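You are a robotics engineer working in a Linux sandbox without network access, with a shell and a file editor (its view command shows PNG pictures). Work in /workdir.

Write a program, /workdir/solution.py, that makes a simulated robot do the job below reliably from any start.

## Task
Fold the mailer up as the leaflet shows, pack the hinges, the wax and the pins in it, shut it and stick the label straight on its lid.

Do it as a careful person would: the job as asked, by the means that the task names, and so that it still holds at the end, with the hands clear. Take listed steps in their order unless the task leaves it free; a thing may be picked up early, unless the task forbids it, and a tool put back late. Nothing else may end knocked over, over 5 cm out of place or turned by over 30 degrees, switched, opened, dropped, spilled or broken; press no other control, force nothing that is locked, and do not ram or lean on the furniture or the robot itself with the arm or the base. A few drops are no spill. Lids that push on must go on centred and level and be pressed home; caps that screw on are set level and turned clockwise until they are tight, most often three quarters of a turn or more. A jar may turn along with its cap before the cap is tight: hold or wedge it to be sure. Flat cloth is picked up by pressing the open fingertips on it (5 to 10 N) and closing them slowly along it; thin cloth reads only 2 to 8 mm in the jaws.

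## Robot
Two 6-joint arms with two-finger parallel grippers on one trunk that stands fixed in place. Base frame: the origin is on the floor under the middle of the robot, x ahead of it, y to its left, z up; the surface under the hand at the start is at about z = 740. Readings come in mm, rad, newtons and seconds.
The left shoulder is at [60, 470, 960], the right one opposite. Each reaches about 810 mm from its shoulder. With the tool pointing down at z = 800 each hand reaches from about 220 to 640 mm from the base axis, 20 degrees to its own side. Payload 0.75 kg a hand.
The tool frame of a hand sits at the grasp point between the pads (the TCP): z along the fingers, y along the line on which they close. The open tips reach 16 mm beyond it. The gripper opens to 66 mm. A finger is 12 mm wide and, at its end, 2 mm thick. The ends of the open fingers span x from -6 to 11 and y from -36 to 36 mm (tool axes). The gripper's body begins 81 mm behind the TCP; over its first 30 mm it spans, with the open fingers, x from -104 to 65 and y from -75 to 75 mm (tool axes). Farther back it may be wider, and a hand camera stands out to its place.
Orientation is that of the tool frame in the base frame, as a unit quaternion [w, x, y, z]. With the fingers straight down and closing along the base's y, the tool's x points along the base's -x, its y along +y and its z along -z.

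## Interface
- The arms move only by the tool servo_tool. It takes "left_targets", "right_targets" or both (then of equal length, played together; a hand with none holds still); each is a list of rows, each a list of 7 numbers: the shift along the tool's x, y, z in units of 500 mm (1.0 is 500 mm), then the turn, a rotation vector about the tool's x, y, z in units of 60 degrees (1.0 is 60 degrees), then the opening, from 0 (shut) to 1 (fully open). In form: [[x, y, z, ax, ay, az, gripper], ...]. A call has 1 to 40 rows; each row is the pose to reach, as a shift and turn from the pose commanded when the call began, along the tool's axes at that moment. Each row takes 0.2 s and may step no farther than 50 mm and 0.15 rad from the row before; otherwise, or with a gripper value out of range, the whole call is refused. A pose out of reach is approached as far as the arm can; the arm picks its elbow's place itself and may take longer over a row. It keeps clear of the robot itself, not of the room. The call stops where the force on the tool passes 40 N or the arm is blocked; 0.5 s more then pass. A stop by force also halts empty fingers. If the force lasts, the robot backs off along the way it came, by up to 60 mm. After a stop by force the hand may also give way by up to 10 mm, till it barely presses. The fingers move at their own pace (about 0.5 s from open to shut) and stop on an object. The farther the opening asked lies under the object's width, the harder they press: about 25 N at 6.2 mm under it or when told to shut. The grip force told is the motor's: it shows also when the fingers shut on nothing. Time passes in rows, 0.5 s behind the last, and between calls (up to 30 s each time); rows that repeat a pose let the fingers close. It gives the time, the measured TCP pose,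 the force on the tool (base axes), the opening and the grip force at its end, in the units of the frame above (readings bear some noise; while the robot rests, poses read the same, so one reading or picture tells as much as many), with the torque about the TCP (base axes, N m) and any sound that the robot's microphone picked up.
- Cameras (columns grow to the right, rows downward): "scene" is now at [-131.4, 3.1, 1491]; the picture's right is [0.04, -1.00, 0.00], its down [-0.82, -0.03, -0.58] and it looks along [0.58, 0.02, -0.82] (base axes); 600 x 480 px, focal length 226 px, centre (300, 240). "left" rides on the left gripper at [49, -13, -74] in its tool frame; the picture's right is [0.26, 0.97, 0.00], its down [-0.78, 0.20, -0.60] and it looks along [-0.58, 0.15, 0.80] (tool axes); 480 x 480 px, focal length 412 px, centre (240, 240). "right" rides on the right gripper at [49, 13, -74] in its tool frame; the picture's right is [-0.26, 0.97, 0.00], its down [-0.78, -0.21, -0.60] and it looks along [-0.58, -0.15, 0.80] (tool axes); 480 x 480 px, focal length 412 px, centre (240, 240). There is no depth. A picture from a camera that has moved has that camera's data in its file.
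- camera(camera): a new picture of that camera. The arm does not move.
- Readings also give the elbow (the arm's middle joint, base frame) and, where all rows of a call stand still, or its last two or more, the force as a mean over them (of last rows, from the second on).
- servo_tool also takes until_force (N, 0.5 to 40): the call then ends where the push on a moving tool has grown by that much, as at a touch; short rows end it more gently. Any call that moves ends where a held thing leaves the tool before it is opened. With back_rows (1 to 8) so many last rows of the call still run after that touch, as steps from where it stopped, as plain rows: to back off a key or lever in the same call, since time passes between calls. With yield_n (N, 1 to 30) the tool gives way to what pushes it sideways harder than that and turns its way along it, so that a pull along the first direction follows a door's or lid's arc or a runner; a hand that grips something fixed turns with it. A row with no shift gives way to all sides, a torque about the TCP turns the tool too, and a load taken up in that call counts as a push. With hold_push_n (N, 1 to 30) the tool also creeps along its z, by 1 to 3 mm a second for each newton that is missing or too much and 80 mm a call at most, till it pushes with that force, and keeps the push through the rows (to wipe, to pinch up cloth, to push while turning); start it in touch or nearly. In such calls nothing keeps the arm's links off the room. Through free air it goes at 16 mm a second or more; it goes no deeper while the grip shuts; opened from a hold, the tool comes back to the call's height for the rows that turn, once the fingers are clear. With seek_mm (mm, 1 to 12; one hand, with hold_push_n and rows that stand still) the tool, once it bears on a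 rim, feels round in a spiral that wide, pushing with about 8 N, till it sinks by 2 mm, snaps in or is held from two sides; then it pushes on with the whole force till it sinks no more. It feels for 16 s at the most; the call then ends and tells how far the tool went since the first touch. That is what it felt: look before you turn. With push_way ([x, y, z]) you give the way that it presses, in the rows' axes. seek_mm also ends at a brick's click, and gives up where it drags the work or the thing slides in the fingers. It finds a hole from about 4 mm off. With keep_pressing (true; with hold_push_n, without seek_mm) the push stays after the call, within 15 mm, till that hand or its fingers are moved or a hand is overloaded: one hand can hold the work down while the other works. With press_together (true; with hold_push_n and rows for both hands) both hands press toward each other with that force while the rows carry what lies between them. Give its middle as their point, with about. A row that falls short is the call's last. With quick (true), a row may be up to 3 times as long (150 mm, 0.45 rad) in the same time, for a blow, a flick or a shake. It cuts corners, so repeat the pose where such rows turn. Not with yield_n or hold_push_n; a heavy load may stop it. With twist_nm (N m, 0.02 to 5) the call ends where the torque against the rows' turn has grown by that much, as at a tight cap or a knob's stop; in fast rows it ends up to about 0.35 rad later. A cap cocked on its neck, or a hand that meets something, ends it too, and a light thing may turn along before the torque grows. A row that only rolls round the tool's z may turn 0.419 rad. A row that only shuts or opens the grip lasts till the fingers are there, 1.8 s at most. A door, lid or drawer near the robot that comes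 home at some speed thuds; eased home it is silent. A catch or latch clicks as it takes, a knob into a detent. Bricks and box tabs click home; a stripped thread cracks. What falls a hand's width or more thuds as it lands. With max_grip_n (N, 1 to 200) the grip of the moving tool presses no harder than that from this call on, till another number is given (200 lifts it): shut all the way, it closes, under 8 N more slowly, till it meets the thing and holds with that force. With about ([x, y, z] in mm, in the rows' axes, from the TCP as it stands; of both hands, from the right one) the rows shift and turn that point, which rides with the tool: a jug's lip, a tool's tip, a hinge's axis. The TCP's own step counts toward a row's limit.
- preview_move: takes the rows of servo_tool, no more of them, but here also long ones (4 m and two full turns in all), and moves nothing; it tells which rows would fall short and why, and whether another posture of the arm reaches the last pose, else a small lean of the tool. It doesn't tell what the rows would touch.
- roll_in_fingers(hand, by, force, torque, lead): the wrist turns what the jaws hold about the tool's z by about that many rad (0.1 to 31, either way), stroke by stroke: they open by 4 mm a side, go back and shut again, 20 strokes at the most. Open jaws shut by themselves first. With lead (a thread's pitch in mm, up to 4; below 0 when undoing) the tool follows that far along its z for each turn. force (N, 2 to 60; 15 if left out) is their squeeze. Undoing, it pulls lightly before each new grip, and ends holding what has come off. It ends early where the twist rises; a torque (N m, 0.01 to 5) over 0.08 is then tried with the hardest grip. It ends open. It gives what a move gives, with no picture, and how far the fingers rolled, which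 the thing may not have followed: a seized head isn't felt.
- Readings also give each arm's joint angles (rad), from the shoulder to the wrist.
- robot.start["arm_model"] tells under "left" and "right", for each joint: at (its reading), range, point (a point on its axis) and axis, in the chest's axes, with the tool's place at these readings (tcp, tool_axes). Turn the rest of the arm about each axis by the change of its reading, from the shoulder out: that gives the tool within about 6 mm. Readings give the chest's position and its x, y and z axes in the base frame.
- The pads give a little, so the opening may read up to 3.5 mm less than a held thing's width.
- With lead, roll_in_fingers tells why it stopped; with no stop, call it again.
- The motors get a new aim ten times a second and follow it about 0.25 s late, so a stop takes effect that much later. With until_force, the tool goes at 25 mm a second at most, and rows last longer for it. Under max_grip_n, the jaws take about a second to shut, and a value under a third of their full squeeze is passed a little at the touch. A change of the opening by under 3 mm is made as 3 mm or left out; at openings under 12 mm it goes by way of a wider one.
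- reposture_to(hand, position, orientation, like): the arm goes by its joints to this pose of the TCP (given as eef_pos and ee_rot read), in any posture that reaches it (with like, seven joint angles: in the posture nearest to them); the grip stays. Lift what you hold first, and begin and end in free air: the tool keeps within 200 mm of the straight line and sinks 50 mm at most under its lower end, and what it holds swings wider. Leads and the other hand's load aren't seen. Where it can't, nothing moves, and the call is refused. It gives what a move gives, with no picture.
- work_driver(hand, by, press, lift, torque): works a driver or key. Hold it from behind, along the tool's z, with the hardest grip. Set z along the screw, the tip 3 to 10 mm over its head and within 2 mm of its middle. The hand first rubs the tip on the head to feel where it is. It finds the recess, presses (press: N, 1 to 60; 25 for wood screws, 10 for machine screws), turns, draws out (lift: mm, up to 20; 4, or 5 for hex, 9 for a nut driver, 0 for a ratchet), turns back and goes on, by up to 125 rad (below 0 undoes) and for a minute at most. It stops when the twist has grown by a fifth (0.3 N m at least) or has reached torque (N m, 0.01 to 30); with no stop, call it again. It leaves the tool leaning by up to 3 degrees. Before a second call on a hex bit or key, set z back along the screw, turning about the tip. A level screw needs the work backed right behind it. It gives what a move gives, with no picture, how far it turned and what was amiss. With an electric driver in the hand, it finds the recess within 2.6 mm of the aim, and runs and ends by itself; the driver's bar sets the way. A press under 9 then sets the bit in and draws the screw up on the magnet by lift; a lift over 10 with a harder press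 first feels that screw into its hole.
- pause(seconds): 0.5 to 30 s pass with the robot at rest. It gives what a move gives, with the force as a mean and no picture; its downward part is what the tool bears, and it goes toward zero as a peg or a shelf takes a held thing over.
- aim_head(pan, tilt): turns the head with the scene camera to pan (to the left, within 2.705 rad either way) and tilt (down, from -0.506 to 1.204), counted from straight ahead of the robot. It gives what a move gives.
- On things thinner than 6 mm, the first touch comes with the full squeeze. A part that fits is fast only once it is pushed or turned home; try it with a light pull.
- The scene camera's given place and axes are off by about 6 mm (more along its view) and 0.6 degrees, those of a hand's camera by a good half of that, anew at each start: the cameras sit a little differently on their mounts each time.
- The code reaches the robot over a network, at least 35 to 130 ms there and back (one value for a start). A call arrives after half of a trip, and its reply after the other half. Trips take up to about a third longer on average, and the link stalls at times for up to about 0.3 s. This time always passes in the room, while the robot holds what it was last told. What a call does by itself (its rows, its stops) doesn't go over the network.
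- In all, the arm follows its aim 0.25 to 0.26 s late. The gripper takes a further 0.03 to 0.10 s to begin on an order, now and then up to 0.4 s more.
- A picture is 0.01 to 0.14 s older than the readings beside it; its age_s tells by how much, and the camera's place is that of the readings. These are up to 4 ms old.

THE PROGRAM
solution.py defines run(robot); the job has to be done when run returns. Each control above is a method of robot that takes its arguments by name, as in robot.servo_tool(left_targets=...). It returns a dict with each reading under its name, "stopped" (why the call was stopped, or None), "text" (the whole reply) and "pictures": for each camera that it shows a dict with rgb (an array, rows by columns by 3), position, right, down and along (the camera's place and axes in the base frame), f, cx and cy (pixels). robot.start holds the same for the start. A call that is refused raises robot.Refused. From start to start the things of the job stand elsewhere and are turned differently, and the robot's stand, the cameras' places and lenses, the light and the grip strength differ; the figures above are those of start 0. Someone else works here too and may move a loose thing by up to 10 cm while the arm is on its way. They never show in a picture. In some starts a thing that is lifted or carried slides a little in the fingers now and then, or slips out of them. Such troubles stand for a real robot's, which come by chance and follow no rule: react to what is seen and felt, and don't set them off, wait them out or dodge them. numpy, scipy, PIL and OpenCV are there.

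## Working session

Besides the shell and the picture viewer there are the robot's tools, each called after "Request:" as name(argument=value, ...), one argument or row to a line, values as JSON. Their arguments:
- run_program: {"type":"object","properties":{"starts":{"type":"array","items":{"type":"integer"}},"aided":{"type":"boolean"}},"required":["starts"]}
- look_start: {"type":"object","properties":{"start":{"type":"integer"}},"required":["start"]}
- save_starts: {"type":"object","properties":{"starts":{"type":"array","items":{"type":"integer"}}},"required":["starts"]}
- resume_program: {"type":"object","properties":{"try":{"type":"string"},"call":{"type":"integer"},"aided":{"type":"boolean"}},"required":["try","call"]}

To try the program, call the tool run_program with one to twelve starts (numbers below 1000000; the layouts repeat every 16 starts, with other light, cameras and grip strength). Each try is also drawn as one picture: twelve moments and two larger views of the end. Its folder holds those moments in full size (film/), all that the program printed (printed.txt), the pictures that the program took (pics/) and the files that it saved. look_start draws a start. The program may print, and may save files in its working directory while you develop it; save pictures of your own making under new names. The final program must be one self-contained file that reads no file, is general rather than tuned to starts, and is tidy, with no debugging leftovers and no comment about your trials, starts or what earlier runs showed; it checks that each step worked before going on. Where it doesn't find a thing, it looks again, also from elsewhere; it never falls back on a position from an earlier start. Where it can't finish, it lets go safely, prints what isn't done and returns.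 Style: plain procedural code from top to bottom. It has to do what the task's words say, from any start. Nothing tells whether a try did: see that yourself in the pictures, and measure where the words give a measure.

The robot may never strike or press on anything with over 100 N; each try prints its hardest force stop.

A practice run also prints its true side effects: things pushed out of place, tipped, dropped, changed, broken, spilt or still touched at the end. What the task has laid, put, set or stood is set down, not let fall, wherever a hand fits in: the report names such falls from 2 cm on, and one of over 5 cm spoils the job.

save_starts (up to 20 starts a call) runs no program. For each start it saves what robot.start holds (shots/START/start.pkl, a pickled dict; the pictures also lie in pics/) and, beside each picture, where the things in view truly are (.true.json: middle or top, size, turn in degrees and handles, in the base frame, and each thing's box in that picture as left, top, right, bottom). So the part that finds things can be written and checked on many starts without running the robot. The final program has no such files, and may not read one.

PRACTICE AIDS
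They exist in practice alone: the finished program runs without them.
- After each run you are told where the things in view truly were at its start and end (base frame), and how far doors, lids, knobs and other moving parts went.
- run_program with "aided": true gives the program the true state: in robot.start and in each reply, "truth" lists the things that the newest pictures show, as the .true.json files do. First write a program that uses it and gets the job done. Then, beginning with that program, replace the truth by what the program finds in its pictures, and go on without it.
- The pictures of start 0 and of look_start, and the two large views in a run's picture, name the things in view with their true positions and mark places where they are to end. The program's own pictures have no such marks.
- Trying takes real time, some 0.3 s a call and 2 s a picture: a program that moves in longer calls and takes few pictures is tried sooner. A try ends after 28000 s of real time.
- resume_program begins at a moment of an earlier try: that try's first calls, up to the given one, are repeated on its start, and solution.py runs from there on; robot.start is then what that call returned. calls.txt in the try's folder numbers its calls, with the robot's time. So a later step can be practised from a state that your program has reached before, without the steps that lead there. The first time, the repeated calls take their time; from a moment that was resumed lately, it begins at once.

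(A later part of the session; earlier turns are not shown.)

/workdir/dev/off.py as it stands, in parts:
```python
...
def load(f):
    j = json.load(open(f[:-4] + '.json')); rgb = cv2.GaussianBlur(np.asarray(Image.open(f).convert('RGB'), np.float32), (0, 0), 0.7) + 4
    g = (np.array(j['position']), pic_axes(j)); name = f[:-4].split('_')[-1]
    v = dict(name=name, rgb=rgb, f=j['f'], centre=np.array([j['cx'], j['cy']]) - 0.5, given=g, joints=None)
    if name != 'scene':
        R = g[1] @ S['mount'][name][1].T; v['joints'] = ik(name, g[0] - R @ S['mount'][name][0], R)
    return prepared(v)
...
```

View /workdir/m.png

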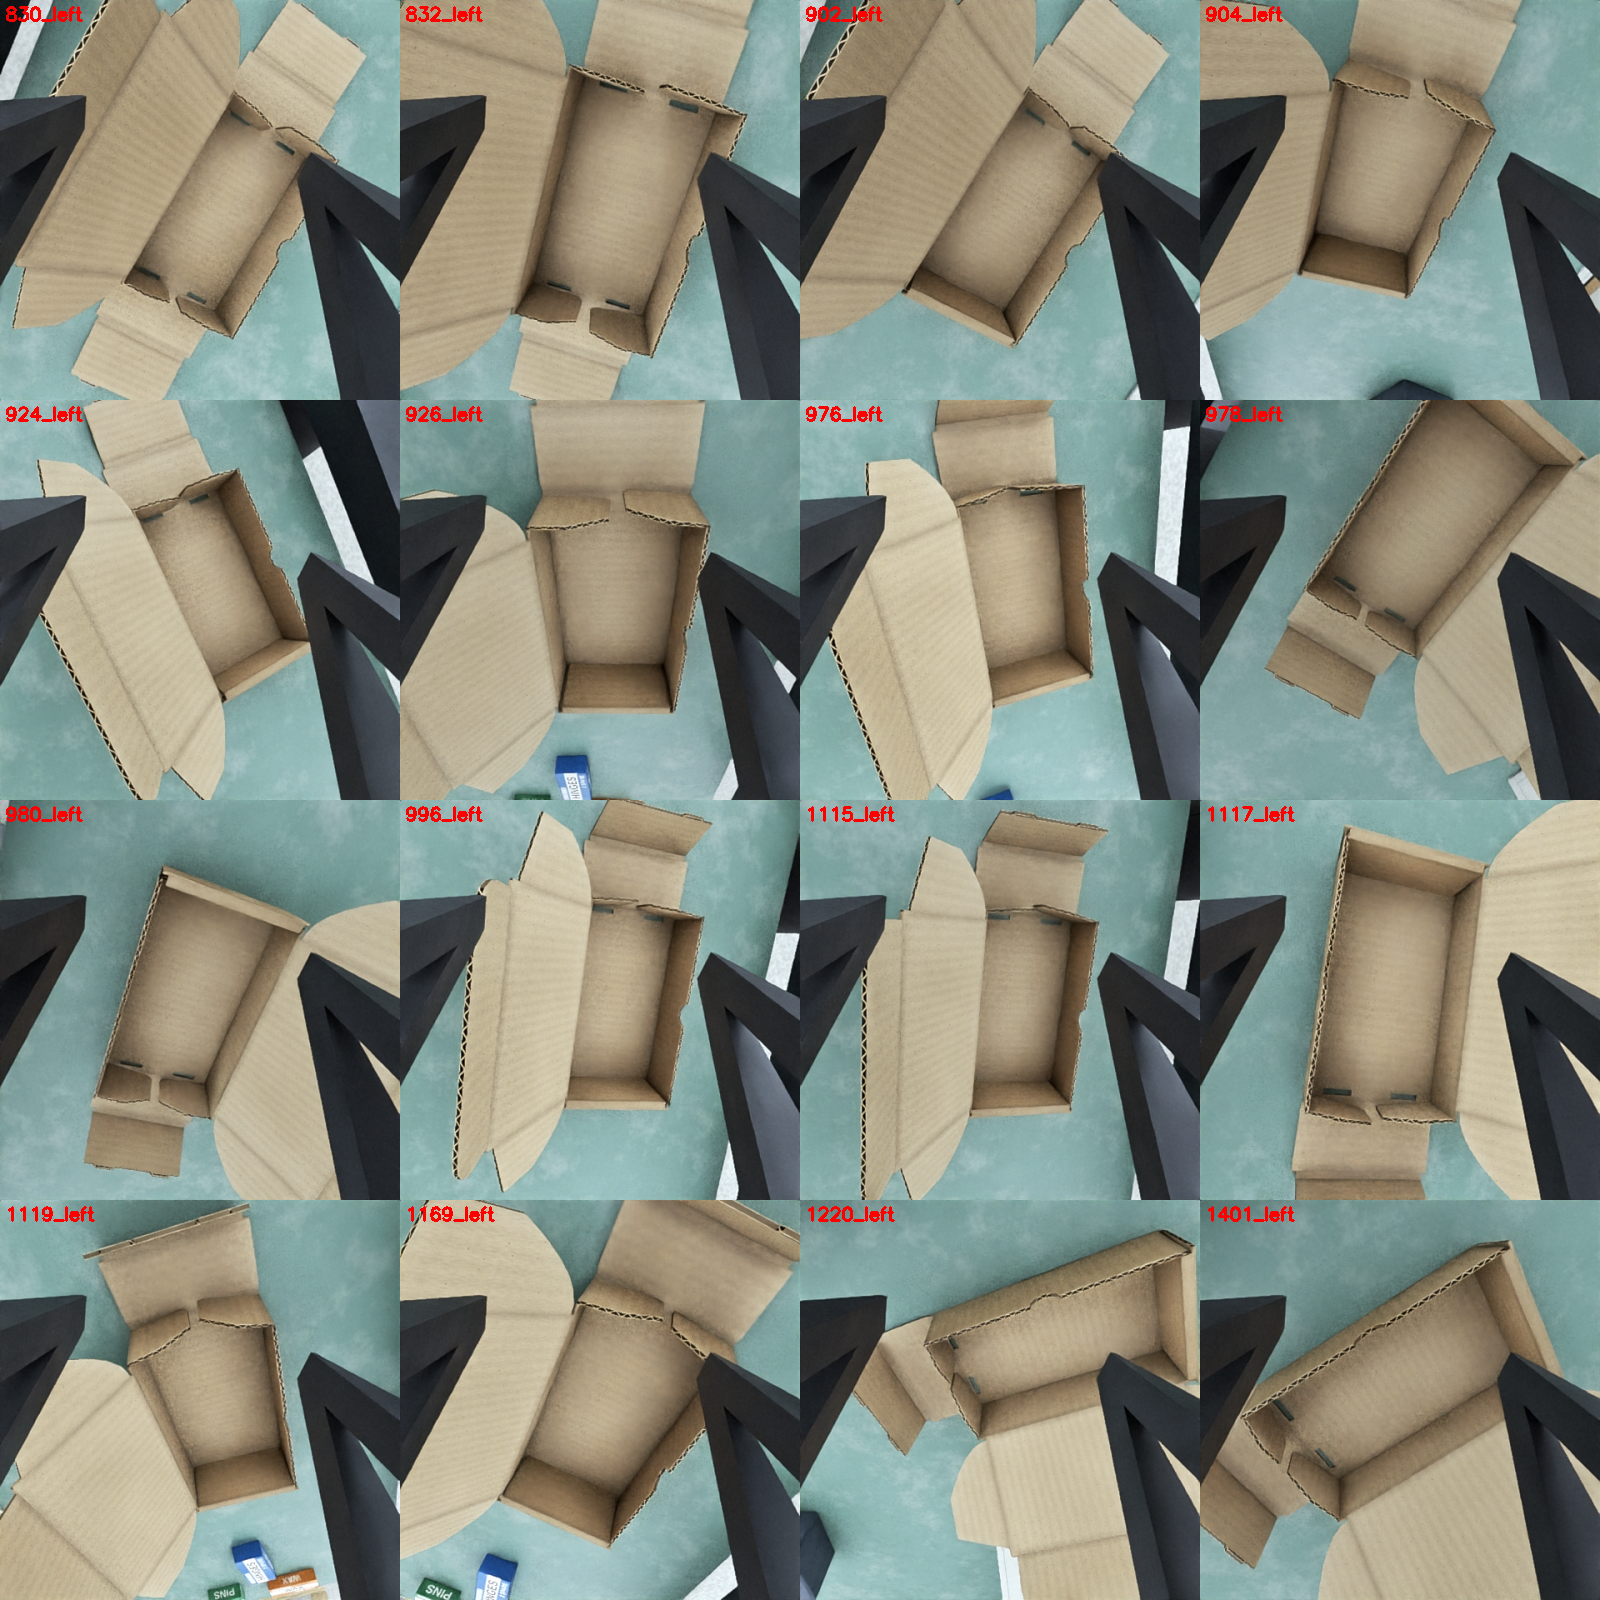

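```bash
cd /workdir; cat > dev/w3.py <<'E'
import glob,re,pickle,numpy as np
rows=[]
for r in sorted(glob.glob('runs/12[256]_*')+glob.glob('runs/119_*')):
    L=open(r+'/log.txt').read().split('\n'); inr=False; last=None
    for i,l in enumerate(L):
        if re.search(r'^ *\d+  [A-Z_]+ ',l) and 'SQUARE' not in l and 'PINCH' not in l and 'TEXT' not in l: inr='ROLL_SIDE' in l
        if ' seen ' in l: last=int(l.split()[0])
        if inr and ' stroke ' in l:
            v=pickle.load(open(r+'/views_%04d.pkl'%last,'rb')); t,g=v['true'],v['got']
            f=lambda k:float((re.findall(' '+re.escape(k)+r'[:?](-?\d+)',l) or [0])[0])
            e=[e for e in '-+' if t['outer'+e]<78 and (f('o'+e)>3.5 or f('i'+e)>30)]
            e=e[0] if e else '?'
            if e=='?': rows.append(r[5:]+' ? '+l[:150]); continue
            nxt=[x for x in L[i+1:i+60] if ' seen ' in x or 'click' in x or ' X ' in x][:1]
            rows.append('%s %s%s walls %.0f %.0f ears %.0f %.0f (est %.0f %.0f) o%.0f i%.0f -> o%.0f t%.0f i%.0f %s'%(r[5:].replace('start',''),e,'2' if max(t['outer-'],t['outer+'])>80 else '1',t['front'],t['back'],t['front ear'+e],t['back ear'+e],g['front ear'+e],g['back ear'+e],t['outer'+e],t['inner'+e],f('o'+e),f('t'+e),f('i'+e),'' if nxt and 'click' in nxt[0] else 'FAIL '+(nxt[0][5:60] if nxt else '')))
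print(len(rows))
for x in rows:
    m=re.search(r'walls (\d+) (\d+) ears (\d+) (\d+) \(est (-?\d+) (-?\d+)\).*-> o(\d+) t(-?\d+) i(\d+)',x)
    if not m: print(x); continue
    a=list(map(int,m.groups()))
    if 'FAIL' in x or max(a[:2])>89 or min(a[2:6])<83 or a[8]>52 or a[6]<85: print(x)
E
python dev/w3.py | cut -c1-170
```

```text
91
119_44 -1 walls 87 87 ears 86 90 (est 88 92) o0 i15 -> o80 t81 i32 
119_45 +2 walls 88 88 ears 85 86 (est 84 86) o0 i19 -> o87 t20 i83 
119_48 -2 walls 88 88 ears 77 71 (est 78 72) o0 i16 -> o90 t54 i36 
119_49 -1 walls 86 86 ears 86 88 (est 88 89) o0 i18 -> o93 t12 i20 FAIL   X roll_side the ridge is not under the finger
119_49 -1 walls 87 84 ears 70 71 (est 71 72) o13 i18 -> o90 t43 i42 
119_56 +2 walls 88 88 ears 87 80 (est 89 80) o0 i20 -> o88 t0 i67 
119_58 +2 walls 88 88 ears 83 85 (est 83 87) o0 i18 -> o88 t41 i44 FAIL 
119_59 -1 walls 84 83 ears 87 84 (est 90 87) o0 i19 -> o78 t74 i36 
122_61 -1 walls 83 83 ears 87 87 (est 90 88) o0 i17 -> o83 t58 i41 
122_start63 ?  857    X stroke stopped in row 1 (left hand): the force on the tool passed its limit at 40 N (the readings are from after the stop); the commanded po
122_63 -1 walls 85 82 ears 87 85 (est 88 86) o44 i21 -> o75 t0 i-9 FAIL   X settle stopped in row 1 (right hand): the force on 
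122_63 -1 walls 85 75 ears 87 84 (est 88 84) o50 i-42 -> o90 t0 i-140 FAIL   X roll_side the ridge is not under the finger
122_63 -1 walls 85 79 ears 86 68 (est 87 69) o16 i-16 -> o16 t-16 i-16 FAIL 
122_65 -1 walls 89 85 ears 87 85 (est 89 88) o0 i18 -> o0 t0 i88 
122_65 +2 walls 88 88 ears 89 89 (est 91 88) o0 i18 -> o91 t13 i21 FAIL   X roll_side the ridge is not under the finger
122_start65 ?  852   stroke 3N l e [ 2  0 -2] F [5 4 4] g 42 0 (362 -91 82) front:89 back:89 lid?-33 tuck?19 i-:93 fe+:72 be+:89 i+:15
122_65 +2 walls 89 90 ears 72 72 (est 69 71) o10 i16 -> o90 t58 i34 FAIL  seen r [1.5 1.9 0.7] 3 (351 -97 83) front:89 back:90 l
122_69 +2 walls 88 88 ears 82 88 (est 85 91) o0 i19 -> o87 t0 i49 
122_74 -1 walls 86 84 ears 87 84 (est 91 88) o0 i19 -> o87 t20 i73 
125_78 +2 walls 88 88 ears 82 90 (est 84 91) o0 i14 -> o90 t55 i38 
125_88 +2 walls 88 88 ears 84 79 (est 85 80) o0 i17 -> o90 t0 i28 
125_91 +2 walls 88 88 ears 83 82 (est 83 82) o0 i18 -> o86 t67 i39 
125_95 +2 walls 88 88 ears 86 87 (est 89 90) o0 i19 -> o88 t23 i78 
126_113 -1 walls 87 84 ears 86 86 (est 88 88) o0 i18 -> o0 t0 i92 
126_115 -1 walls 86 84 ears 86 82 (est 87 82) o0 i19 -> o90 t36 i44 
126_116 +2 walls 88 88 ears 88 87 (est 88 86) o0 i18 -> o88 t0 i53 
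126_117 -1 walls 84 83 ears 88 86 (est 90 89) o0 i18 -> o91 t19 i39 FAIL 
126_117 +2 walls 88 88 ears 82 86 (est 82 87) o0 i18 -> o90 t0 i44 
126_118 -1 walls 85 83 ears 89 81 (est 93 84) o0 i18 -> o89 t16 i55 
126_118 +2 walls 88 90 ears 89 86 (est 91 86) o0 i19 -> o90 t0 i42 
126_121 +2 walls 88 90 ears 85 84 (est 85 83) o0 i19 -> o88 t0 i54 
126_123 -1 walls 84 72 ears 82 85 (est 84 88) o0 i18 -> o83 t63 i40 
126_123 +2 walls 88 88 ears 88 88 (est 91 91) o0 i19 -> o85 t48 i58 
126_125 +2 walls 88 88 ears 88 88 (est 90 91) o0 i19 -> o84 t68 i34 
```

```bash
cd /workdir/dev; wc -l p*.py; cat p8_fold.py
```

```text
   149 p1_kin.py
   209 p2_move.py
    80 p3_model.py
   281 p40_see.py
   150 p45_shape.py
   152 p5_plan.py
   283 p6_jobs.py
   144 p7_look.py
   403 p8_fold.py
   172 p90_pack.py
   277 p91_label.py
    39 p99_run.py
    14 pn.py
  2353 total
def with_push(point, push):
    return (*point[:3], np.asarray(push, float), point[4])


def with_grip(point, width):
    return (*point[:2], width / 66, *point[3:])


def shifted(point, shift):
    return (point[0] + shift, *point[1:])


def backed(point, distance):
    return shifted(point, -distance * point[1][:, 2])


def press_on(h, point, force=12):
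    travel(h, shifted(point, 60 * UP), shifted(point, 10 * UP))
    settle(h)
    move(h, point, with_push(point, -force * UP), step=5)
    # The joints' friction adds to the force that is read, and too high a reading would stop the other hand's work.
    share = max(1 - (S['reply'][h + '_force'][2] - force - 5) / force, 0.5)
    if share < 0.9:
        S['push'][h], S['bent'][h] = share * S['push'][h], share * S['bent'][h]
        move(h, with_push(point, S['push'][h]))


def lift_off(h, height=90, aside=np.zeros(3)):
    """Takes the push off where the hand has got to, and lifts it."""
    p, R = true_fk(h, joints(h))
    move(h, *[at(p + shift, R, np.zeros(3)) for shift in [4 * UP] + [8 * UP + aside] * int(aside.any()) + [height * UP + aside]], step=20)


def plan_slide(path, failures):
    """The hold that takes the mailer farthest along the path, and each hand's way points. Holds that have failed or strain the arm count for less."""
    best, turned = (0,), np.abs(wrap(path[:, 2] - path[0, 2])) > 0.15
    for number, (kind, hands, strains) in enumerate(slide_holds(path)):
        jumps = np.max([np.abs(np.diff(ik(h, p, R), axis=0, prepend=ik(h, p[:1], R[:1]))).max(1) for h, (p, R, *_) in hands.items()], 0)
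        for limit, worth in ((0.99, 1), (1.08, 0.25), (1.2, 0.02)):
            n = np.argmax(np.r_[(strains > limit) | (jumps > 2) | (turned & (kind == 'fingers')), True])
            ways = {h: [(p[k], R[k], *rest) for k in range(n)] for h, (p, R, *rest) in hands.items()}
            gain = gap(path[:n], path[0]).max(initial=0) * worth * 0.3 ** (failures.count(number) + (kind == 'fingers') / 2)
            best = max(best, (round(gain, 3), -strains[:n].max(initial=0), number, kind, ways), key=lambda option: option[:2])
    return best[2:] if best[0] > 0 else None


def drag(ways):
    """Fingertips press on the card and pull it along."""
    for h in HANDS:
        press_on(h, ways[h][0]) if h in ways else park(h)
    pulls = {h: [with_push(b, 5.5 * (b[0] - a[0]) / max(np.linalg.norm(b[0] - a[0]), 8) - 12 * UP) for a, b in zip(way, way[1:])] for h, way in ways.items()}
    count = len(next(iter(pulls.values())))
    for k in range(0, count - 1, 4):
        together({h: pull[k:min(k + 4, count - 1)] for h, pull in pulls.items()})
    follow({h: pull[-1:] for h, pull in pulls.items()}, 5)
    # A fingertip may have slipped into a slit and would lift the card, so the hands leave backward, one by one.
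    backs = {h: way[0][0] - way[-1][0] for h, way in ways.items()}
    for h in sorted(ways, key=lambda hand: backs[hand] @ crease('front')[1]):
        lift_off(h, aside=12 * backs[h] / max(np.linalg.norm(backs[h]), 20))


def carry_along(h, points):
    """The jaws take a standing panel by its edge and draw the mailer along."""
    park(other(h))
    travel(h, with_grip(backed(points[0], 45), 44), with_grip(points[0], 44))
    settle(h)
    jaws(h, 0, 15)
    move(h, *points[1:], step=12)
    settle(h)
    jaws(h, 44)
    move(h, with_grip(backed(points[-1], 40), 44))
    lift_off(h)


def slide(path, hold, failures):
    """Slides the mailer along the path, as far as one hold will take it. Tells whether that was all the way."""
    number, kind, ways = hold
    h, points = next(iter(ways.items()))
    try:
        carry_along(h, points) if kind == 'jaws' else drag(ways)
        S['box'].update(zip(('x', 'y', 'yaw'), path[len(points) - 1]))
    except Bumped:
        p, R = true_fk(h, joints(h))
        S['box'].update(zip(('x', 'y', 'yaw'), path[np.argmin([np.linalg.norm(p - p1) + 100 * np.linalg.norm(logm(R.T @ R1)) for p1, R1, *_ in points])]))
        back_out()
    locate()
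    if gap(here()[0], path[len(points) - 1]) > 0.6 * gap(path[0], path[len(points) - 1]):
        failures.append(number)
    return len(points) == len(path)


def bring(jobs, later=(), also=(), limit=0.93):
    """Sees to it that the mailer lies where one of the jobs can be done, and those in also; after a bump, with more ease. Gives that job's number."""
    limit, failures = 0.6 if S['bumped'] else limit, []
    for slides in range(17):
        strains = [job_strain(job, here())[0] for job in jobs]
        if slides == 16 or max([min(strains)] + [job_strain(job, here())[0] for job in also if slides < 8]) < limit:
            break
        for h in HANDS:
            park(h)
        map_things(look('scene'))
        path = route(jobs, later, also)
        hold = (gap(path[0], path[-1]) > 1.5 or min(strains) > 0.93 + 0.02 * slides) and len(path) > 1 and plan_slide(path, failures)
        if not hold:
            break
        limit = 0.93 if slide(path, hold, failures) else 0.6
    S['bumped'] = False
    if min(strains) > 1.2:
        raise Failed('the mailer cannot be brought to a place for the next step')
    return int(np.argmin(strains))


def work(what, left, action, tries=4, needed=True):
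    """Goes at a step, with a new look after each go, till nothing of it is left."""
    for _ in range(tries):
        parts = left()
        if not parts:
            return
        print('Next step: %s (%s)' % (action.__name__.replace('_', ' '), ', '.join(parts)))
        went_well(action, parts)
        locate()
    if needed and left():
        raise Failed(what)


def under(angle, *panels):
    return [panel for panel in panels if S['box'][panel] < angle]


def lying(*flaps):
    """Those of the flaps whose free edge lies too low for a fingertip to get under it."""
    heights = rims(S['box'])[0][:, 2] - TABLE
    return [flap for flap in flaps if heights[RIM_OWNER == flap].max() < (12.5 if flap == 'front' else 9.5)]


def pinch_up(flaps):
    """Pinches a flat flap's edge against the card, and tips the hand so that the edge lifts and stays a little raised."""
    flap = flaps[bring([[pinch_ways(flap)] for flap in flaps], {'tuck': [back_job()], 'front': [front_job()]}.get(flaps[0], [ear_job('back ear' + end) for end in '-+']))]
    h, way = choose([pinch_ways(flap)])
    (p, R0, _, _, tip), _, (_, R1, _, _, _) = room(way)
    out, spin, span = crease(flap)[1], logm(R0.T @ R1) / 38, max(PANELS[flap][3] + 7.5, 58)
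    foot = p + R0 @ tip + (0, 2, -2, 3.5, -3.5)[S['pinched'].count(flap) % 5] * out
    S['pinched'].append(flap)

    def tipped(point, degrees, width, grip, force):
        """The inner fingertip at a point; with a negative width, the outer one."""
        return at(point, R0 @ expm(spin * degrees), tip * [1, width / 66, 1], grip / 66, -force * UP)

    def feel(point, degrees, width):
        move(h, *[tipped(point + lift * UP, degrees, width, 66, force) for lift, force in ((4, 0), (0, 0), (0, 6))], step=6)
        height = where(h, tip * [1, width / 66, 1])[2]
        move(h, tipped(point + 4 * UP, degrees, width, 66, 0))
        return height

    park(other(h))
    travel(h, tipped(foot + 72 * out + 5 * UP, -7, -66, 66, 0))
    settle(h)
    table, foot[2] = feel(foot + 72 * out - 3 * UP, -7, -66), feel(foot, 8, 66)
    level = np.clip(2.4 - np.degrees((foot[2] - table) / 66), -3, 3)
    move(h, tipped(foot + 5 * UP, level, 66, 66, 0), step=6)
    settle(h)
    move(h, tipped(foot, level, 66, 66, 0), tipped(foot, level, 66, 66, 6), step=4)
    jaws(h, span, 25)
    foot[:2], S['aim'][h] = where(h, tip * [1, span / 66, 1])[:2], joints(h)
    move(h, *[tipped(foot, level, span, span, force) for force in (6, 20)])
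    S['trim'][h] = (S['aim'][h] - joints(h)) * [0, 0, 0, 1, 0, 0]
    w = jaws(h, span - 8, 10) + 1.5
    move(h, *[tipped(foot, level + a, w, w - 8, 20) for a in (1, 2, 3, 4, 6, 9, 13, 17)], tipped(foot, 23, w - 1, w - 8, 20), tipped(foot, 38, w - 2, w - 8, 16))
    held = S['reply'][h + '_gripper_force'] > 2.5
    wait(6 if held else 0.5)
    move(h, tipped(foot, 24, w - 1, w - 8, 14), *[tipped(foot, 24, min(w + 7, 66), min(w + 7, 66), force) for force in (12, 6)])
    S['trim'][h] = np.zeros(6)
    lift_off(h, height=60)
    expect({flap: 18.0 if held else 1.0})


def lift_flaps(*flaps):
    work('a flap would not lift off the table', lambda: lying(*flaps), pinch_up, 2 + 2 * len(flaps), needed=False)


def follow(ways, most):
    """Takes hands through their way points against springy loads: what a hand falls short, it makes up by pushing, up to a force."""
    extra, stages = {h: np.zeros(3) for h in ways}, list(zip(*ways.values()))
    for k, goals in enumerate(stages):
        for _ in range(5 if k == len(stages) - 1 else 2):
            together({h: [with_push(goal, goal[3] + extra[h])] for h, goal in zip(ways, goals)})
            worst = 0
            for h, (p, R, _, _, tip) in zip(ways, goals):
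                short, J = p + R @ tip - where(h, tip), jacobian(h, S['aim'][h], tip)[:3]
                short[2] *= short[2] > 0 or where(h, tip)[2] > TABLE + 10
                short -= np.clip(short, -1.2, 1.2)
                push = extra[h] + 800 * np.linalg.solve(J / STIFFNESS @ J.T, short)
                extra[h], worst = push * most / max(np.linalg.norm(push), most), max(worst, np.linalg.norm(short))
            if worst < (1.5 if k == len(stages) - 1 else 4):
                break


def stroke(h, points, most=5):
    follow({h: points}, most)


def take_up(job):
    """The other hand holds the mailer down, and the working hand goes to the beginning of its way."""
    h, way, holder = choose(job)
    points, holder = room(way), room(holder)
    park(h)
    press_on(other(h), holder[0], 15)
    travel(h, shifted(points[0], 15 * UP), points[0])
    settle(h)
    return h, points, holder


def draw_back(h, *points):
    move(h, *[with_push(point, (0, 0, 0)) for point in points], step=15)
    park(h)
    lift_off(other(h))


def fold_back(_):
    """Folds the back wall well past upright, since card springs back; the holding hand meanwhile bends the lid out of the way."""
    lift_flaps('tuck')
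    bring([back_job()], [[pinch_ways('front')], front_job()])
    raised = S['box']['back'] > 17
    h, points, holder = take_up([[way[12 * raised:] for way in back_ways()], back_job()[1]])
    expect({'back': 86.0, 'lid': -35.0, 'back ear-': -20.0, 'back ear+': -20.0}, {'back': 45.0, 'lid': 3.0, 'back ear-': 0.0, 'back ear+': 0.0})
    if not raised:
        stroke(h, points[1:9])
        wait(6)
        move(h, *points[9:13], step=18)
    move(h, *points[-8:-6], step=12)
    stroke(h, points[-6:], 10)
    move(other(h), with_push(holder[1], -12 * UP), step=8)
    wait(8)
    draw_back(h, points[-4], points[-7], points[-8])


def fold_front(_):
    lift_flaps('front')
    bring([front_job()], limit=0.7)
    h, points, _ = take_up(front_job())
    expect({'front': 88.0}, {'front': 55.0})
    stroke(h, points[1:], 10)
    wait(8)
    draw_back(h, points[7], points[6], shifted(points[6], 25 * crease('front')[1]))


def fold_ear(ears):
    ready = [ear for ear in ears if ear.startswith('back') or 'back ear' + ear[-1] not in ears]
    ear = ready[bring([ear_job(ear) for ear in ready], [ear_job(ear) for ear in ears if ear not in ready] + [roll_job('-'), roll_job('+')])]
    h, points, _ = take_up(ear_job(ear))
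    expect({ear: 87.0, ear.split()[0]: S['box'][ear.split()[0]] - 3}, {ear: 45.0})
    stroke(h, points[1:], 4)
    wait(8)
    draw_back(h, points[6], points[5], points[3])


def square_up(_):
    """Draws the ears of one end together, which sets the front and back walls upright."""
    bring([[square_ways()]])
    h, way = choose([square_ways()])
    park(other(h))
    press_on(h, room(way)[0], 10)
    jaws(h, 36, 10)
    lift_off(h)
    expect({'front': 85.0, 'back': 85.0})


def roll_side(ends):
    """One hand rolls the side over and pins it by its ridge; the other squeezes the inner wall upright; then the ridge is pressed till the tabs click."""
    lift_flaps(*['inner' + end for end in ends])
    if len(under(14, 'outer-', 'outer+')) == 2:
        bring([roll_job(end) for end in ends], also=[[square_ways()]])
        work('the walls lean out', lambda: under(84, 'front', 'back'), square_up, 1, needed=False)
    ends = [end for end in ends if S['box']['outer' + end] > 14] or ends
    end = ends[bring([roll_job(end) for end in ends], [wing_job('-'), wing_job('+')] * (len(unrolled()) == 1))]
    h, points, helper = take_up(roll_job(end))
    g, (pin, ridge), clicks = other(h), points[-2:], S['clicks']
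    move(h, *points[1:8], step=12)
    settle(h)
    sprung = {'outer' + end: 50.0, 'top' + end: 58.0, 'inner' + end: 35.0}
    home = {panel + end: 90.0 for panel in ('outer', 'top', 'inner', 'front ear', 'back ear')}
    expect(sprung, *[dict(zip(sprung, angles)) for angles in ((50.0, 30.0, 90.0), (22.0, 5.0, 65.0), (45.0, 0.0, 20.0))], home)
    stroke(h, points[8:-2])
    move(h, pin, step=9)
    if np.linalg.norm((where(h, pin[4]) - pin[0] - pin[1] @ pin[4]) / [18, 18, 10]) > 1:
        raise Bumped('the finger is not on the ridge')
    lift_off(g, height=15)
    move(g, *helper[1:4], max_grip_n=15)
    settle(g)
    move(g, *helper[4:6], step=9)
    for pin in (pin, ridge, ridge):
        lock_side(h, pin, ridge, helper)
        if S['clicks'] > clicks:
            expect(dict(home, front=88.0, back=88.0), sprung)
            break
    jaws(g, 50)
    lift_off(g, height=60)
    lift_off(h, height=40)
    park(g)


def lock_side(h, pin, ridge, helper):
    """The helping hand takes the side over from the pinning one and squeezes it; the pinning one comes back to press."""
    g, clicks, over = other(h), S['clicks'], with_push(shifted(ridge, 14 * UP), 0 * UP)
    move(h, pin, step=9)
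    move(g, helper[6], step=9, max_grip_n=15)
    move(h, *[with_push(backed(shifted(pin, 14 * UP), distance), 0 * UP) for distance in (0, 60)], step=12)
    move(g, helper[7], step=9)
    move(g, with_grip(helper[8], 12), step=5, max_grip_n=30)
    move(g, with_grip(helper[9], max(jaws(g, 0, 30) - 2, 6)), step=9, max_grip_n=6)
    move(h, backed(over, 60), over, step=15)
    settle(h)
    move(h, with_push(ridge, 0 * UP), step=3)
    for force in range(8, 27, 2):
        move(h, with_push(ridge, ridge[3] * [0.25, 0.25, 0] - force * UP), step=5)
        if where(h, ridge[4])[2] < TABLE + 42:
            raise Bumped('the ridge is not under the finger')
        if S['clicks'] >= clicks + 2 or S['reply'][h + '_force'][2] > 31:
            break


def turn_flap(h, points):
    """Takes a flap of the lid in the jaws, turns it through the way points and holds it there for a while."""
    travel(h, with_push(with_grip(backed(points[0], 50), 48), 0 * UP), with_push(with_grip(points[0], 48), 0 * UP))
    settle(h)
    jaws(h, 0, 20)
    stroke(h, points[1:])
    wait(3)


def fold_wing(wings):
    wing = wings[bring([wing_job(wing[-1]) for wing in wings], [pack_job(), tuck_job(), shut_job(), label_job()])]
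    h, way, holder = choose(wing_job(wing[-1]))
    points = room(way)
    park(h)
    press_on(other(h), room(holder)[0])
    turn_flap(h, points[:7])
    move(h, points[5], points[4], step=12)
    jaws(h, 24)
    move(h, with_grip(backed(points[4], 55), 24), with_grip(points[7], 24), points[7], points[8], step=15)
    settle(h)
    stroke(h, points[9:14])
    wait(5)
    move(h, *points[14:], step=6)
    draw_back(h, points[7])
    expect({wing: 90.0, 'lid': S['box']['lid'] - 1}, {wing: 60.0})


def fold_tuck(_):
    """The last step at which the mailer can still be moved, so its place has to suit those that follow."""
    bring([tuck_job()], [label_job(11)], [shut_job(), label_job()] if S['box']['lid'] < -10 else [], limit=0.8)
    h, way = choose(tuck_job())
    points = room(way)
    park(other(h))
    turn_flap(h, points[:7])
    stroke(h, points[7:])
    move(h, with_push(points[-1], 0 * UP))
    jaws(h, 30)
    move(h, with_push(with_grip(backed(points[-1], 55), 30), 0 * UP))
    expect({'lid': 3.0, 'tuck': 58.0})


def lid_still_up(before, after):
    """Of two pictures from one place: the share that looks the same, where the open lid stood and a half shut one would not."""
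    was, should = (paint(after, dict(S['box'], **angles))[0] for angles in (S['seen'], {'lid': 47.0, 'tuck': 68.0}))
    gone = (was > 0) & (before['card'] > 0.5) & (cv2.dilate(should, disk(8)) == 0)
    return ((np.abs(after['shade'] - before['shade']) < 0.12) & (after['card'] > 0.5))[gone].sum() / (gone.sum() + 150)


def tuck_in(_):
    """One hand holds the lid half shut while the other bends the flap under it; then the lid is rocked down with the flap behind the front wall."""
    h, way, cradle = choose(shut_job(S['box']['lid'], S['box']['tuck']))
    g, points, cradle = other(h), room(way), room(cradle)
    park(h)
    travel(g, backed(cradle[0], 110))
    travel(h, points[0])
    settle(h)
    before = evidence(look(g))
    expect({'lid': 86.0, 'tuck': 88.0}, {'lid': 51.0, 'tuck': 54.0}, {'lid': 28.0, 'tuck': 58.0})
    stroke(h, points[1:5])
    if lid_still_up(before, evidence(look(g))) > 0.6:
        raise Bumped('the lid has slipped from the fingertips')
    move(g, backed(cradle[0], 12), step=12)
    settle(g)
    move(g, cradle[0], step=4)
    move(h, points[5], step=6)
    follow({h: points[6:9], g: cradle[:1] * 3}, 14)
    follow({h: [with_push(point, S['push'][h]) for point in points[9:]], g: [with_push(point, S['push'][g]) for point in cradle[1:4]]}, 10)
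    together({h: [with_push(backed(points[-1], 40), 0 * UP)], g: [with_push(cradle[3], S['push'][g] * UP)]})
    stroke(g, [with_push(point, S['push'][g] * 10 / max(np.linalg.norm(S['push'][g]), 10)) for point in cradle[4:]], 8)
    move(g, backed(cradle[-1], 30))
    park(g)


def press_lid(_=None):
    h, way = choose([lid_press_ways()])
    points = room(way)
    park(other(h))
    travel(h, points[0])
    settle(h)
    stroke(h, points[1:], 12)
    lift_off(h)
    expect({'lid': 90.0, 'tuck': 88.0})
```

```bash
cd /workdir/dev; cat p91_label.py p99_run.py
```

```text
LABEL = np.array([(-45, -35, 0), (45, -35, 0), (45, 35, 0), (-45, 35, 0)], float)
LABEL_SPOT = np.array([20, 1.75, 56.5])


def snap(view, image, corners, spread, reaches):
    """Shifts and turns the corners of a convex thing till its outline lies where the image falls off. Also gives the share of the outline found."""
    middle, x = corners.mean(0), np.zeros(6)

    def moved(x):
        return middle + (corners - middle) @ expm(x[3:] * np.radians(spread[3:])).T + x[:3] * spread[:3]

    for reach in reaches:
        ends = cv2.convexHull(project(view, moved(x)).astype(np.float32), returnPoints=False).ravel()
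        a, b, t = np.repeat(ends, 16), np.repeat(np.roll(ends, -1), 16), np.tile(np.linspace(0.08, 0.92, 16), len(ends))[:, None]

        def outline(x):
            pixels = project(view, moved(x))
            return pixels[a] + t * (pixels[b] - pixels[a]), pixels[b] - pixels[a]

        points, along = outline(x)
        n, steps = along[:, ::-1] * [1, -1] / np.linalg.norm(along, axis=1, keepdims=True), np.arange(-reach - 1.5, reach + 1.6, 0.5)
        line = sample(image, points[:, None] + n[:, None] * steps[:, None])
        drop = np.nan_to_num(line[:, :-6] - line[:, 6:])
        target, found = points + n * steps[3 + drop.argmax(1)][:, None], drop.max(1) > 0.15
        fit = least_squares(lambda x: np.r_[((outline(x)[0] - target) * n).sum(1)[found], x], x, loss='cauchy', f_scale=max(reach / 5, 0.7), max_nfev=20)
        x = fit.x
    return moved(x), (np.abs(fit.fun[:-6]) < 1.5).sum() / len(a)


def whiteness(view):
    """How light the darkest colour is, with print closed over."""
    return cv2.morphologyEx(np.log(view['rgb'].min(2)), cv2.MORPH_CLOSE, disk(1 if view['name'] == 'scene' else 9))


def peel_way(azimuth, roll, corner, first, last):
    """The jaws take a free corner of the label and turn it back over the feeder's edge, since it only peels at a wide angle."""
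    stages = [(a, a, 7 + a / 50) for a in np.linspace(first, last, 7)] + [(last, 116, 15), (last, 116, 24), (70, 105, 60), (55, 95, 100)]
    way = [at([corner, -11 - radius * np.cos(np.radians(a)), 72 + radius * np.sin(np.radians(a))], lean(azimuth, 0, roll, -tilt), grip=0) for tilt, a, radius in stages]
    return [backed(way[0], 35)] + way


def lay_way(azimuth, roll, corner):
    """The label in the jaws slopes down to its far edge, and lies flat once the fingertips are near the lid."""
    askew = max(abs(azimuth + 90) - 30, 0)
    return [at(LABEL_SPOT + [corner, -18, lift + askew / 6], lean(azimuth, 0, roll, -22 - askew / 5), grip=0) for lift in (52, 8)]


def label_grips():
    """The ways in which the right hand can peel the label off the feeder, with their prices."""
    grips, bulk, S['bulk'] = {}, S['bulk'], 0 * S['bulk']
    for azimuth in range(-150, -29, 15):
        for roll in ROLLS:
            for corner in (-35, 35):
                for first, last in ((28, 110), (42, 110), (28, 97), (42, 97)):
                    way, grip = peel_way(azimuth, roll, corner, first, last), (azimuth, roll, corner)
                    worst = strain_at('right', way, S['label'][None])[0]
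                    if worst < 0.95 and (azimuth + 90) * corner > -1200:
                        grips[grip] = min(grips.get(grip, (9,)), (max(worst, 0.5) + (110 - last) / 25 + first / 200 + abs(azimuth + 90) / 300, first, last))
    S['bulk'] = bulk
    best = min(grips.values(), default=(0,))[0]
    return {grip: price for grip, price in grips.items() if price[0] < best + 0.45}


def on_label(spots, azimuth, elevation, roll):
    """The shut fingertips on points of the label, as it is to lie on the lid."""
    return sum(hold_ways([(*LABEL_SPOT[:2] + place, azimuth, elevation, [roll]) for place in spots], 0, 56), [])


@lru_cache(None)
def tack_ways(grip):
    """The left hand presses on the label's middle and its far corners, clear of the right hand that still holds it."""
    spots, laying = [(0, 12), (-grip[2], 25), (grip[2], 26)], lay_way(*grip)[1]
    ways = [on_label(spots, grip[0] + 180 + swing, elevation, roll) for swing in (0, 25, -25, 50, -50) for elevation in (55, 68) for roll in ROLLS]
    gaps = [min(hands_apart(point, laying) for point in way) for way in ways]
    return [way for way, room_left in zip(ways, gaps) if room_left >= min(15, max(gaps))]


def lay_job(grip, leeway=11):
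    """The label may sit askew in the jaws, so the hand needs leeway to turn about it."""
    above, (p, R, *rest) = lay_way(*grip)
    return [[[above] + [(LABEL_SPOT + M @ (p - LABEL_SPOT), M @ R, *rest) for M in rot_z(np.radians([-leeway, leeway]))]], tack_ways(grip), 'right']


def label_job(leeway=0):
    return tuple(lay_job(grip, leeway) for grip in S['label_grips'])


def bring_for_label(grips):
    """Shifts the mailer to where the label can be laid with as much leeway as can be had, and gives the best of the grips there."""
    for leeway in (11, 5, 0):
        jobs = {grip: lay_job(grip, leeway) for grip in grips}
        try:
            bring([tuple(jobs.values())], limit=0.8)
        except Failed:
            continue
        return min(grips, key=lambda grip: S['label_grips'][grip][0] + max(job_strain(jobs[grip], here())[0], 0.5) ** 3)
    raise Failed('the lid is out of reach for the label')


def white_patch(view, height, near, within):
    """The place and the turn (give or take a half turn) of the label-sized white patch that lies at a height near a point."""
    white = from_above(view, whiteness(view), height)
    white = np.where(np.hypot(MAP_X - near[0], MAP_Y - near[1]) < within, white, 0)
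    count, blobs, stats, _ = cv2.connectedComponentsWithStats(cv2.morphologyEx((white > white.max() - 0.25).astype(np.uint8), cv2.MORPH_OPEN, disk(1)))
    for k in sorted(range(1, count), key=lambda k: abs(stats[k, 4] * CELL ** 2 - 6300)):
        (x, y), (a, b), angle = cv2.minAreaRect(np.c_[MAP_X[blobs == k], MAP_Y[blobs == k]].astype(np.float32))
        if 65 < max(a, b) < 115 and 45 < min(a, b) < 90:
            return np.array([x, y, np.radians(angle + 90 * (a < b))])


def find_label():
    """Where the label lies on its feeder; the dark feeder tells which edge is the free one."""
    for h in HANDS:
        park(h)
    rough = white_patch(look('scene'), 75, (420, -260), 230)
    for target in ([] if rough is None else [rough[:2]] * 2) + [(x, y) for y in (-230, -330) for x in (420, 320, 520)]:
        view = look_down('right', np.r_[target, TABLE + 75], 230)
        place = white_patch(view, 75, target, 130)
        if place is not None:
            sides = [np.nanmean(sample(view['light'], project(view, np.array([(u, v, 75) for u in (-30, 0, 30)]) @ rot_z(place[2]).T + [*place[:2], TABLE]))) for v in (-50, 50)]
            corners = LABEL @ rot_z(place[2] + np.pi * (sides[0] < sides[1])).T + [*place[:2], TABLE + 75]
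            corners, share = snap(view, whiteness(view), corners, np.array([20, 20, 3, 0.5, 0.5, 15]), (14, 7, 3))
            along = corners[1] + corners[2] - corners[0] - corners[3]
            if share > 0.5:
                S['label'] = np.r_[corners.mean(0)[:2], np.arctan2(along[1], along[0])]
                S['label_grips'] = label_grips()
                return
    raise Failed('the label cannot be found on its feeder')


def on_feeder(view):
    """Whether the label's white still hides the dark feeder."""
    bed = np.array([(u, v, 75) for u in range(-30, 31, 10) for v in (5, 15, 25)]) @ rot_z(S['label'][2]).T + [*S['label'][:2], TABLE]
    return np.mean(sample(whiteness(view), project(view, bed), 0) > np.log(view['level'])) > 0.5


def peel_label(grip):
    """Peels the label off, and tells whether it has left the feeder."""
    h, (_, first, last), feeder = 'right', S['label_grips'][grip], dict(zip(('x', 'y', 'yaw'), S['label']))
    points = room(peel_way(*grip, first, last), feeder)
    park(other(h))
    travel(h, with_grip(points[0], 40))
    settle(h)
    move(h, with_grip(points[1], 40), step=6)
    settle(h)
    jaws(h, 0)
    move(h, *points[2:], step=5)
    return not on_feeder(look(h))


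def refit(view):
    """Corrects the mailer's place from one close view."""
    new_place()
    add_fit(fit_view(view, S['box'], (8, 4, 3)), 30, 0.3)


def label_on_lid(lift=0.0):
    M, origin = placed('floor')
    return origin + (LABEL + LABEL_SPOT + lift * UP) @ M.T


def label_error(corners):
    """How far a flat label's middle is from its spot on the lid, and by what angle it is askew."""
    M, origin = placed('floor')
    along = M.T @ (corners[1] + corners[2] - corners[0] - corners[3])
    return (corners.mean(0) - origin - M @ LABEL_SPOT) * [1, 1, 0], np.degrees(np.arctan2(along[1], along[0]))


def lay_label(grip):
    """The right hand lays the label on the lid and steers it straight under the left hand's camera."""
    h, g, (azimuth, roll, corner) = 'right', 'left', grip
    above, down = room(lay_way(*grip))
    travel(h, shifted(above, 30 * UP), above)
    settle(h)
    look_down(g, room([at(LABEL_SPOT + [0, 20, 5], DOWN, np.zeros(3))])[0][0], 240)
    held, height, lid = (LABEL - [corner, -18, 0]) @ lean(azimuth, 0, roll) + TIP, (down[0] + down[1] @ TIP)[2], label_on_lid()[0, 2]
    for k in range(9):
        view, (p, R), tip = look(g), true_fk(h, joints(h)), where(h)
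        refit(view)
        corners = p + held @ R.T
        if k:
            corners[:, 2] = np.interp(LABEL[:, 1], (-35, 35), (1.3 * tip[2] - 0.3 * lid, lid))
        found, share = snap(view, whiteness(view), corners, np.array([6, 6, 2, 4, 3, 10] if k else [6, 6, 3, 8, 8, 10]), (30, 16, 8, 4, 3))
        corners = found if share > 0.4 else corners
        held = (corners - p) @ R
        flat = tip + (corners - tip) @ expm(np.cross(unit(np.cross(corners[1] - corners[0], corners[3] - corners[0])), UP)).T
        # Tacking draws the label a little toward the hand that holds it.
        off, skew = label_error(flat - 3 * placed('floor')[0][:, 1])
        if k > 1 and np.linalg.norm(off) < 4 and abs(skew) < 0.7:
            break
        straight, middle, (p, R) = turn(UP, -skew), flat.mean(0), aimed(h)
        goal = np.r_[(middle - off + straight @ (tip - middle))[:2], height]
        try:
            move(h, *[at(goal + lift * UP, straight @ R) for lift in ((30, 0) if k == 0 else (0,))], step=4)
            settle(h)
        except Bumped:
            height = max(height, where(h)[2]) + 5
            move(h, at([*goal[:2], height + 3], straight @ R), step=4)
        if k == 0:
            held = (label_on_lid() - aimed(h)[0]) @ aimed(h)[1]
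        elif where(h)[2] > height + 9:
            raise Bumped('the hand does not get down to the lid')


def tack_label(grip):
    """The left fingertips tack the label at three points and stay on it, while the right ones slip off its corner."""
    h, g = 'right', 'left'
    middle, *corners = room(choose(lay_job(grip))[2])
    press_on(g, middle, 10)
    for last, point in zip([middle] + corners, corners + [middle]):
        move(g, shifted(last, 10 * UP), shifted(point, 10 * UP), step=8)
        move(g, point, *[with_push(point, -10 * UP)] * 3, step=5)
    jaws(h, 8)
    p, R = aimed(h)
    move(h, at(p - 45 * R[:, 2], R, np.zeros(3)), step=5)
    lift_off(g)


def press_label():
    """Presses the label on with the fingertips, spot by spot from the middle outward; strokes would drag the light box along."""
    h, way = choose([[on_label(LABEL[:, :2], azimuth, elevation, roll) for azimuth in range(0, 360, 45) for elevation in (80, 64) for roll in ROLLS]])
    _, R, _, _, tip = way[0]

    def over(u, v, lift=0, force=0):
        return room([at(LABEL_SPOT + [u, v, lift], R, tip, 0, -force * UP)])[0]

    park(other(h))
    travel(h, over(0, 0, 10))
    for u in sorted(np.linspace(-39, 39, 9), key=abs):
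        move(h, over(u, -31, 9), step=15)
        settle(h)
        dabs = [over(u, v, lift, force) for v in np.linspace(-31, 31, 9) for lift, force in ((8, 0), (0, 4), (0, 7), (0, 7), (8, 0))]
        move(h, *dabs, over(u, 31, 10), step=12)
    lift_off(h)


def label_seen():
    """How far the label on the lid is off its spot and askew, or None if it isn't there."""
    park('right')
    view = look_down('left', label_on_lid().mean(0), 260)
    refit(view)
    corners, share = snap(view, whiteness(view), label_on_lid(-1), np.array([15, 15, 1.5, 1, 1, 10]), (30, 16, 8, 4, 3))
    return label_error(corners) if share > 0.5 else None


def put_label_on():
    """Takes the label from the feeder, unless it is in the hand already, and tacks it on the lid."""
    for h in HANDS:
        park(h)
    if not has_label('right') or on_feeder(look('scene')):
        S['label_grip'] = None
        find_label()
        grip = bring_for_label(S['label_grips'])
        if not peel_label(grip):
            return
        S['label_grip'] = grip
    else:
        bring_for_label([S['label_grip']])
    lay_label(S['label_grip'])
    tack_label(S['label_grip'])


def stick_label():
    for _ in range(4):
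        if not went_well(put_label_on):
            locate()
        if label_seen():
            break
    else:
        raise Failed('the label could not be laid on the lid')
    S['label_grip'] = None
    insist(press_label)
    error = label_seen()
    if error is None or abs(error[1]) > 4:
        raise Failed('the label does not lie straight on the lid')


def run(robot):
    begin(robot)
    S['box'] = dict(S['seen'], x=420.0, y=100.0, yaw=0.0)
    try:
        insist(calibrate, 'left')
        insist(clear_table)
        if len(blank_views('right')[0]) < 100:
            locate()
            insist(bring, [middle_job()], [[pinch_ways('tuck')], back_job()])
        insist(calibrate, 'right')
        insist(find_label)
        locate()
        work('the back wall does not stand', lambda: under(70, 'back'), fold_back)
        work('the back wall leans out', lambda: under(81, 'back'), fold_back, 1, needed=False)
        work('the front wall does not stand', lambda: under(70, 'front'), fold_front)
        work('the front wall leans out', lambda: under(84, 'front'), fold_front, 2, needed=False)
        lift_flaps('inner-', 'inner+')
        work('an ear does not stay in', lambda: under(65, 'back ear-', 'front ear-', 'back ear+', 'front ear+'), fold_ear, 10)
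        work('a side wall does not lock', unrolled, roll_side, 7)
        S['fast'] = ['front', 'back', 'outer-', 'outer+']
        S['box'].update({panel: 90.0 for panel in S['fast']})
        work('a wing of the lid stands out', lambda: under(88, 'wing-', 'wing+'), fold_wing, 5, needed=False)
        work('a wing of the lid does not stay in', lambda: under(84, 'wing-', 'wing+'), fold_wing)
        for name in SLOTS:
            insist(pack, name)
        locate()
        work('the tuck flap does not stay bent', lambda: under(48, 'tuck'), fold_tuck)
        work('the lid does not stay shut', lambda: under(78, 'lid'), tuck_in)
        insist(press_lid)
        locate()
        work('the lid does not go home', lambda: under(82, 'lid'), press_lid, 2)
        stick_label()
        print('Done: the mailer is folded, packed, shut and labelled.')
    except (Failed, Bumped, robot.Refused) as reason:
        print('Not done, from this step on:', reason)
    S['label_grip'] = None
    back_out()
```

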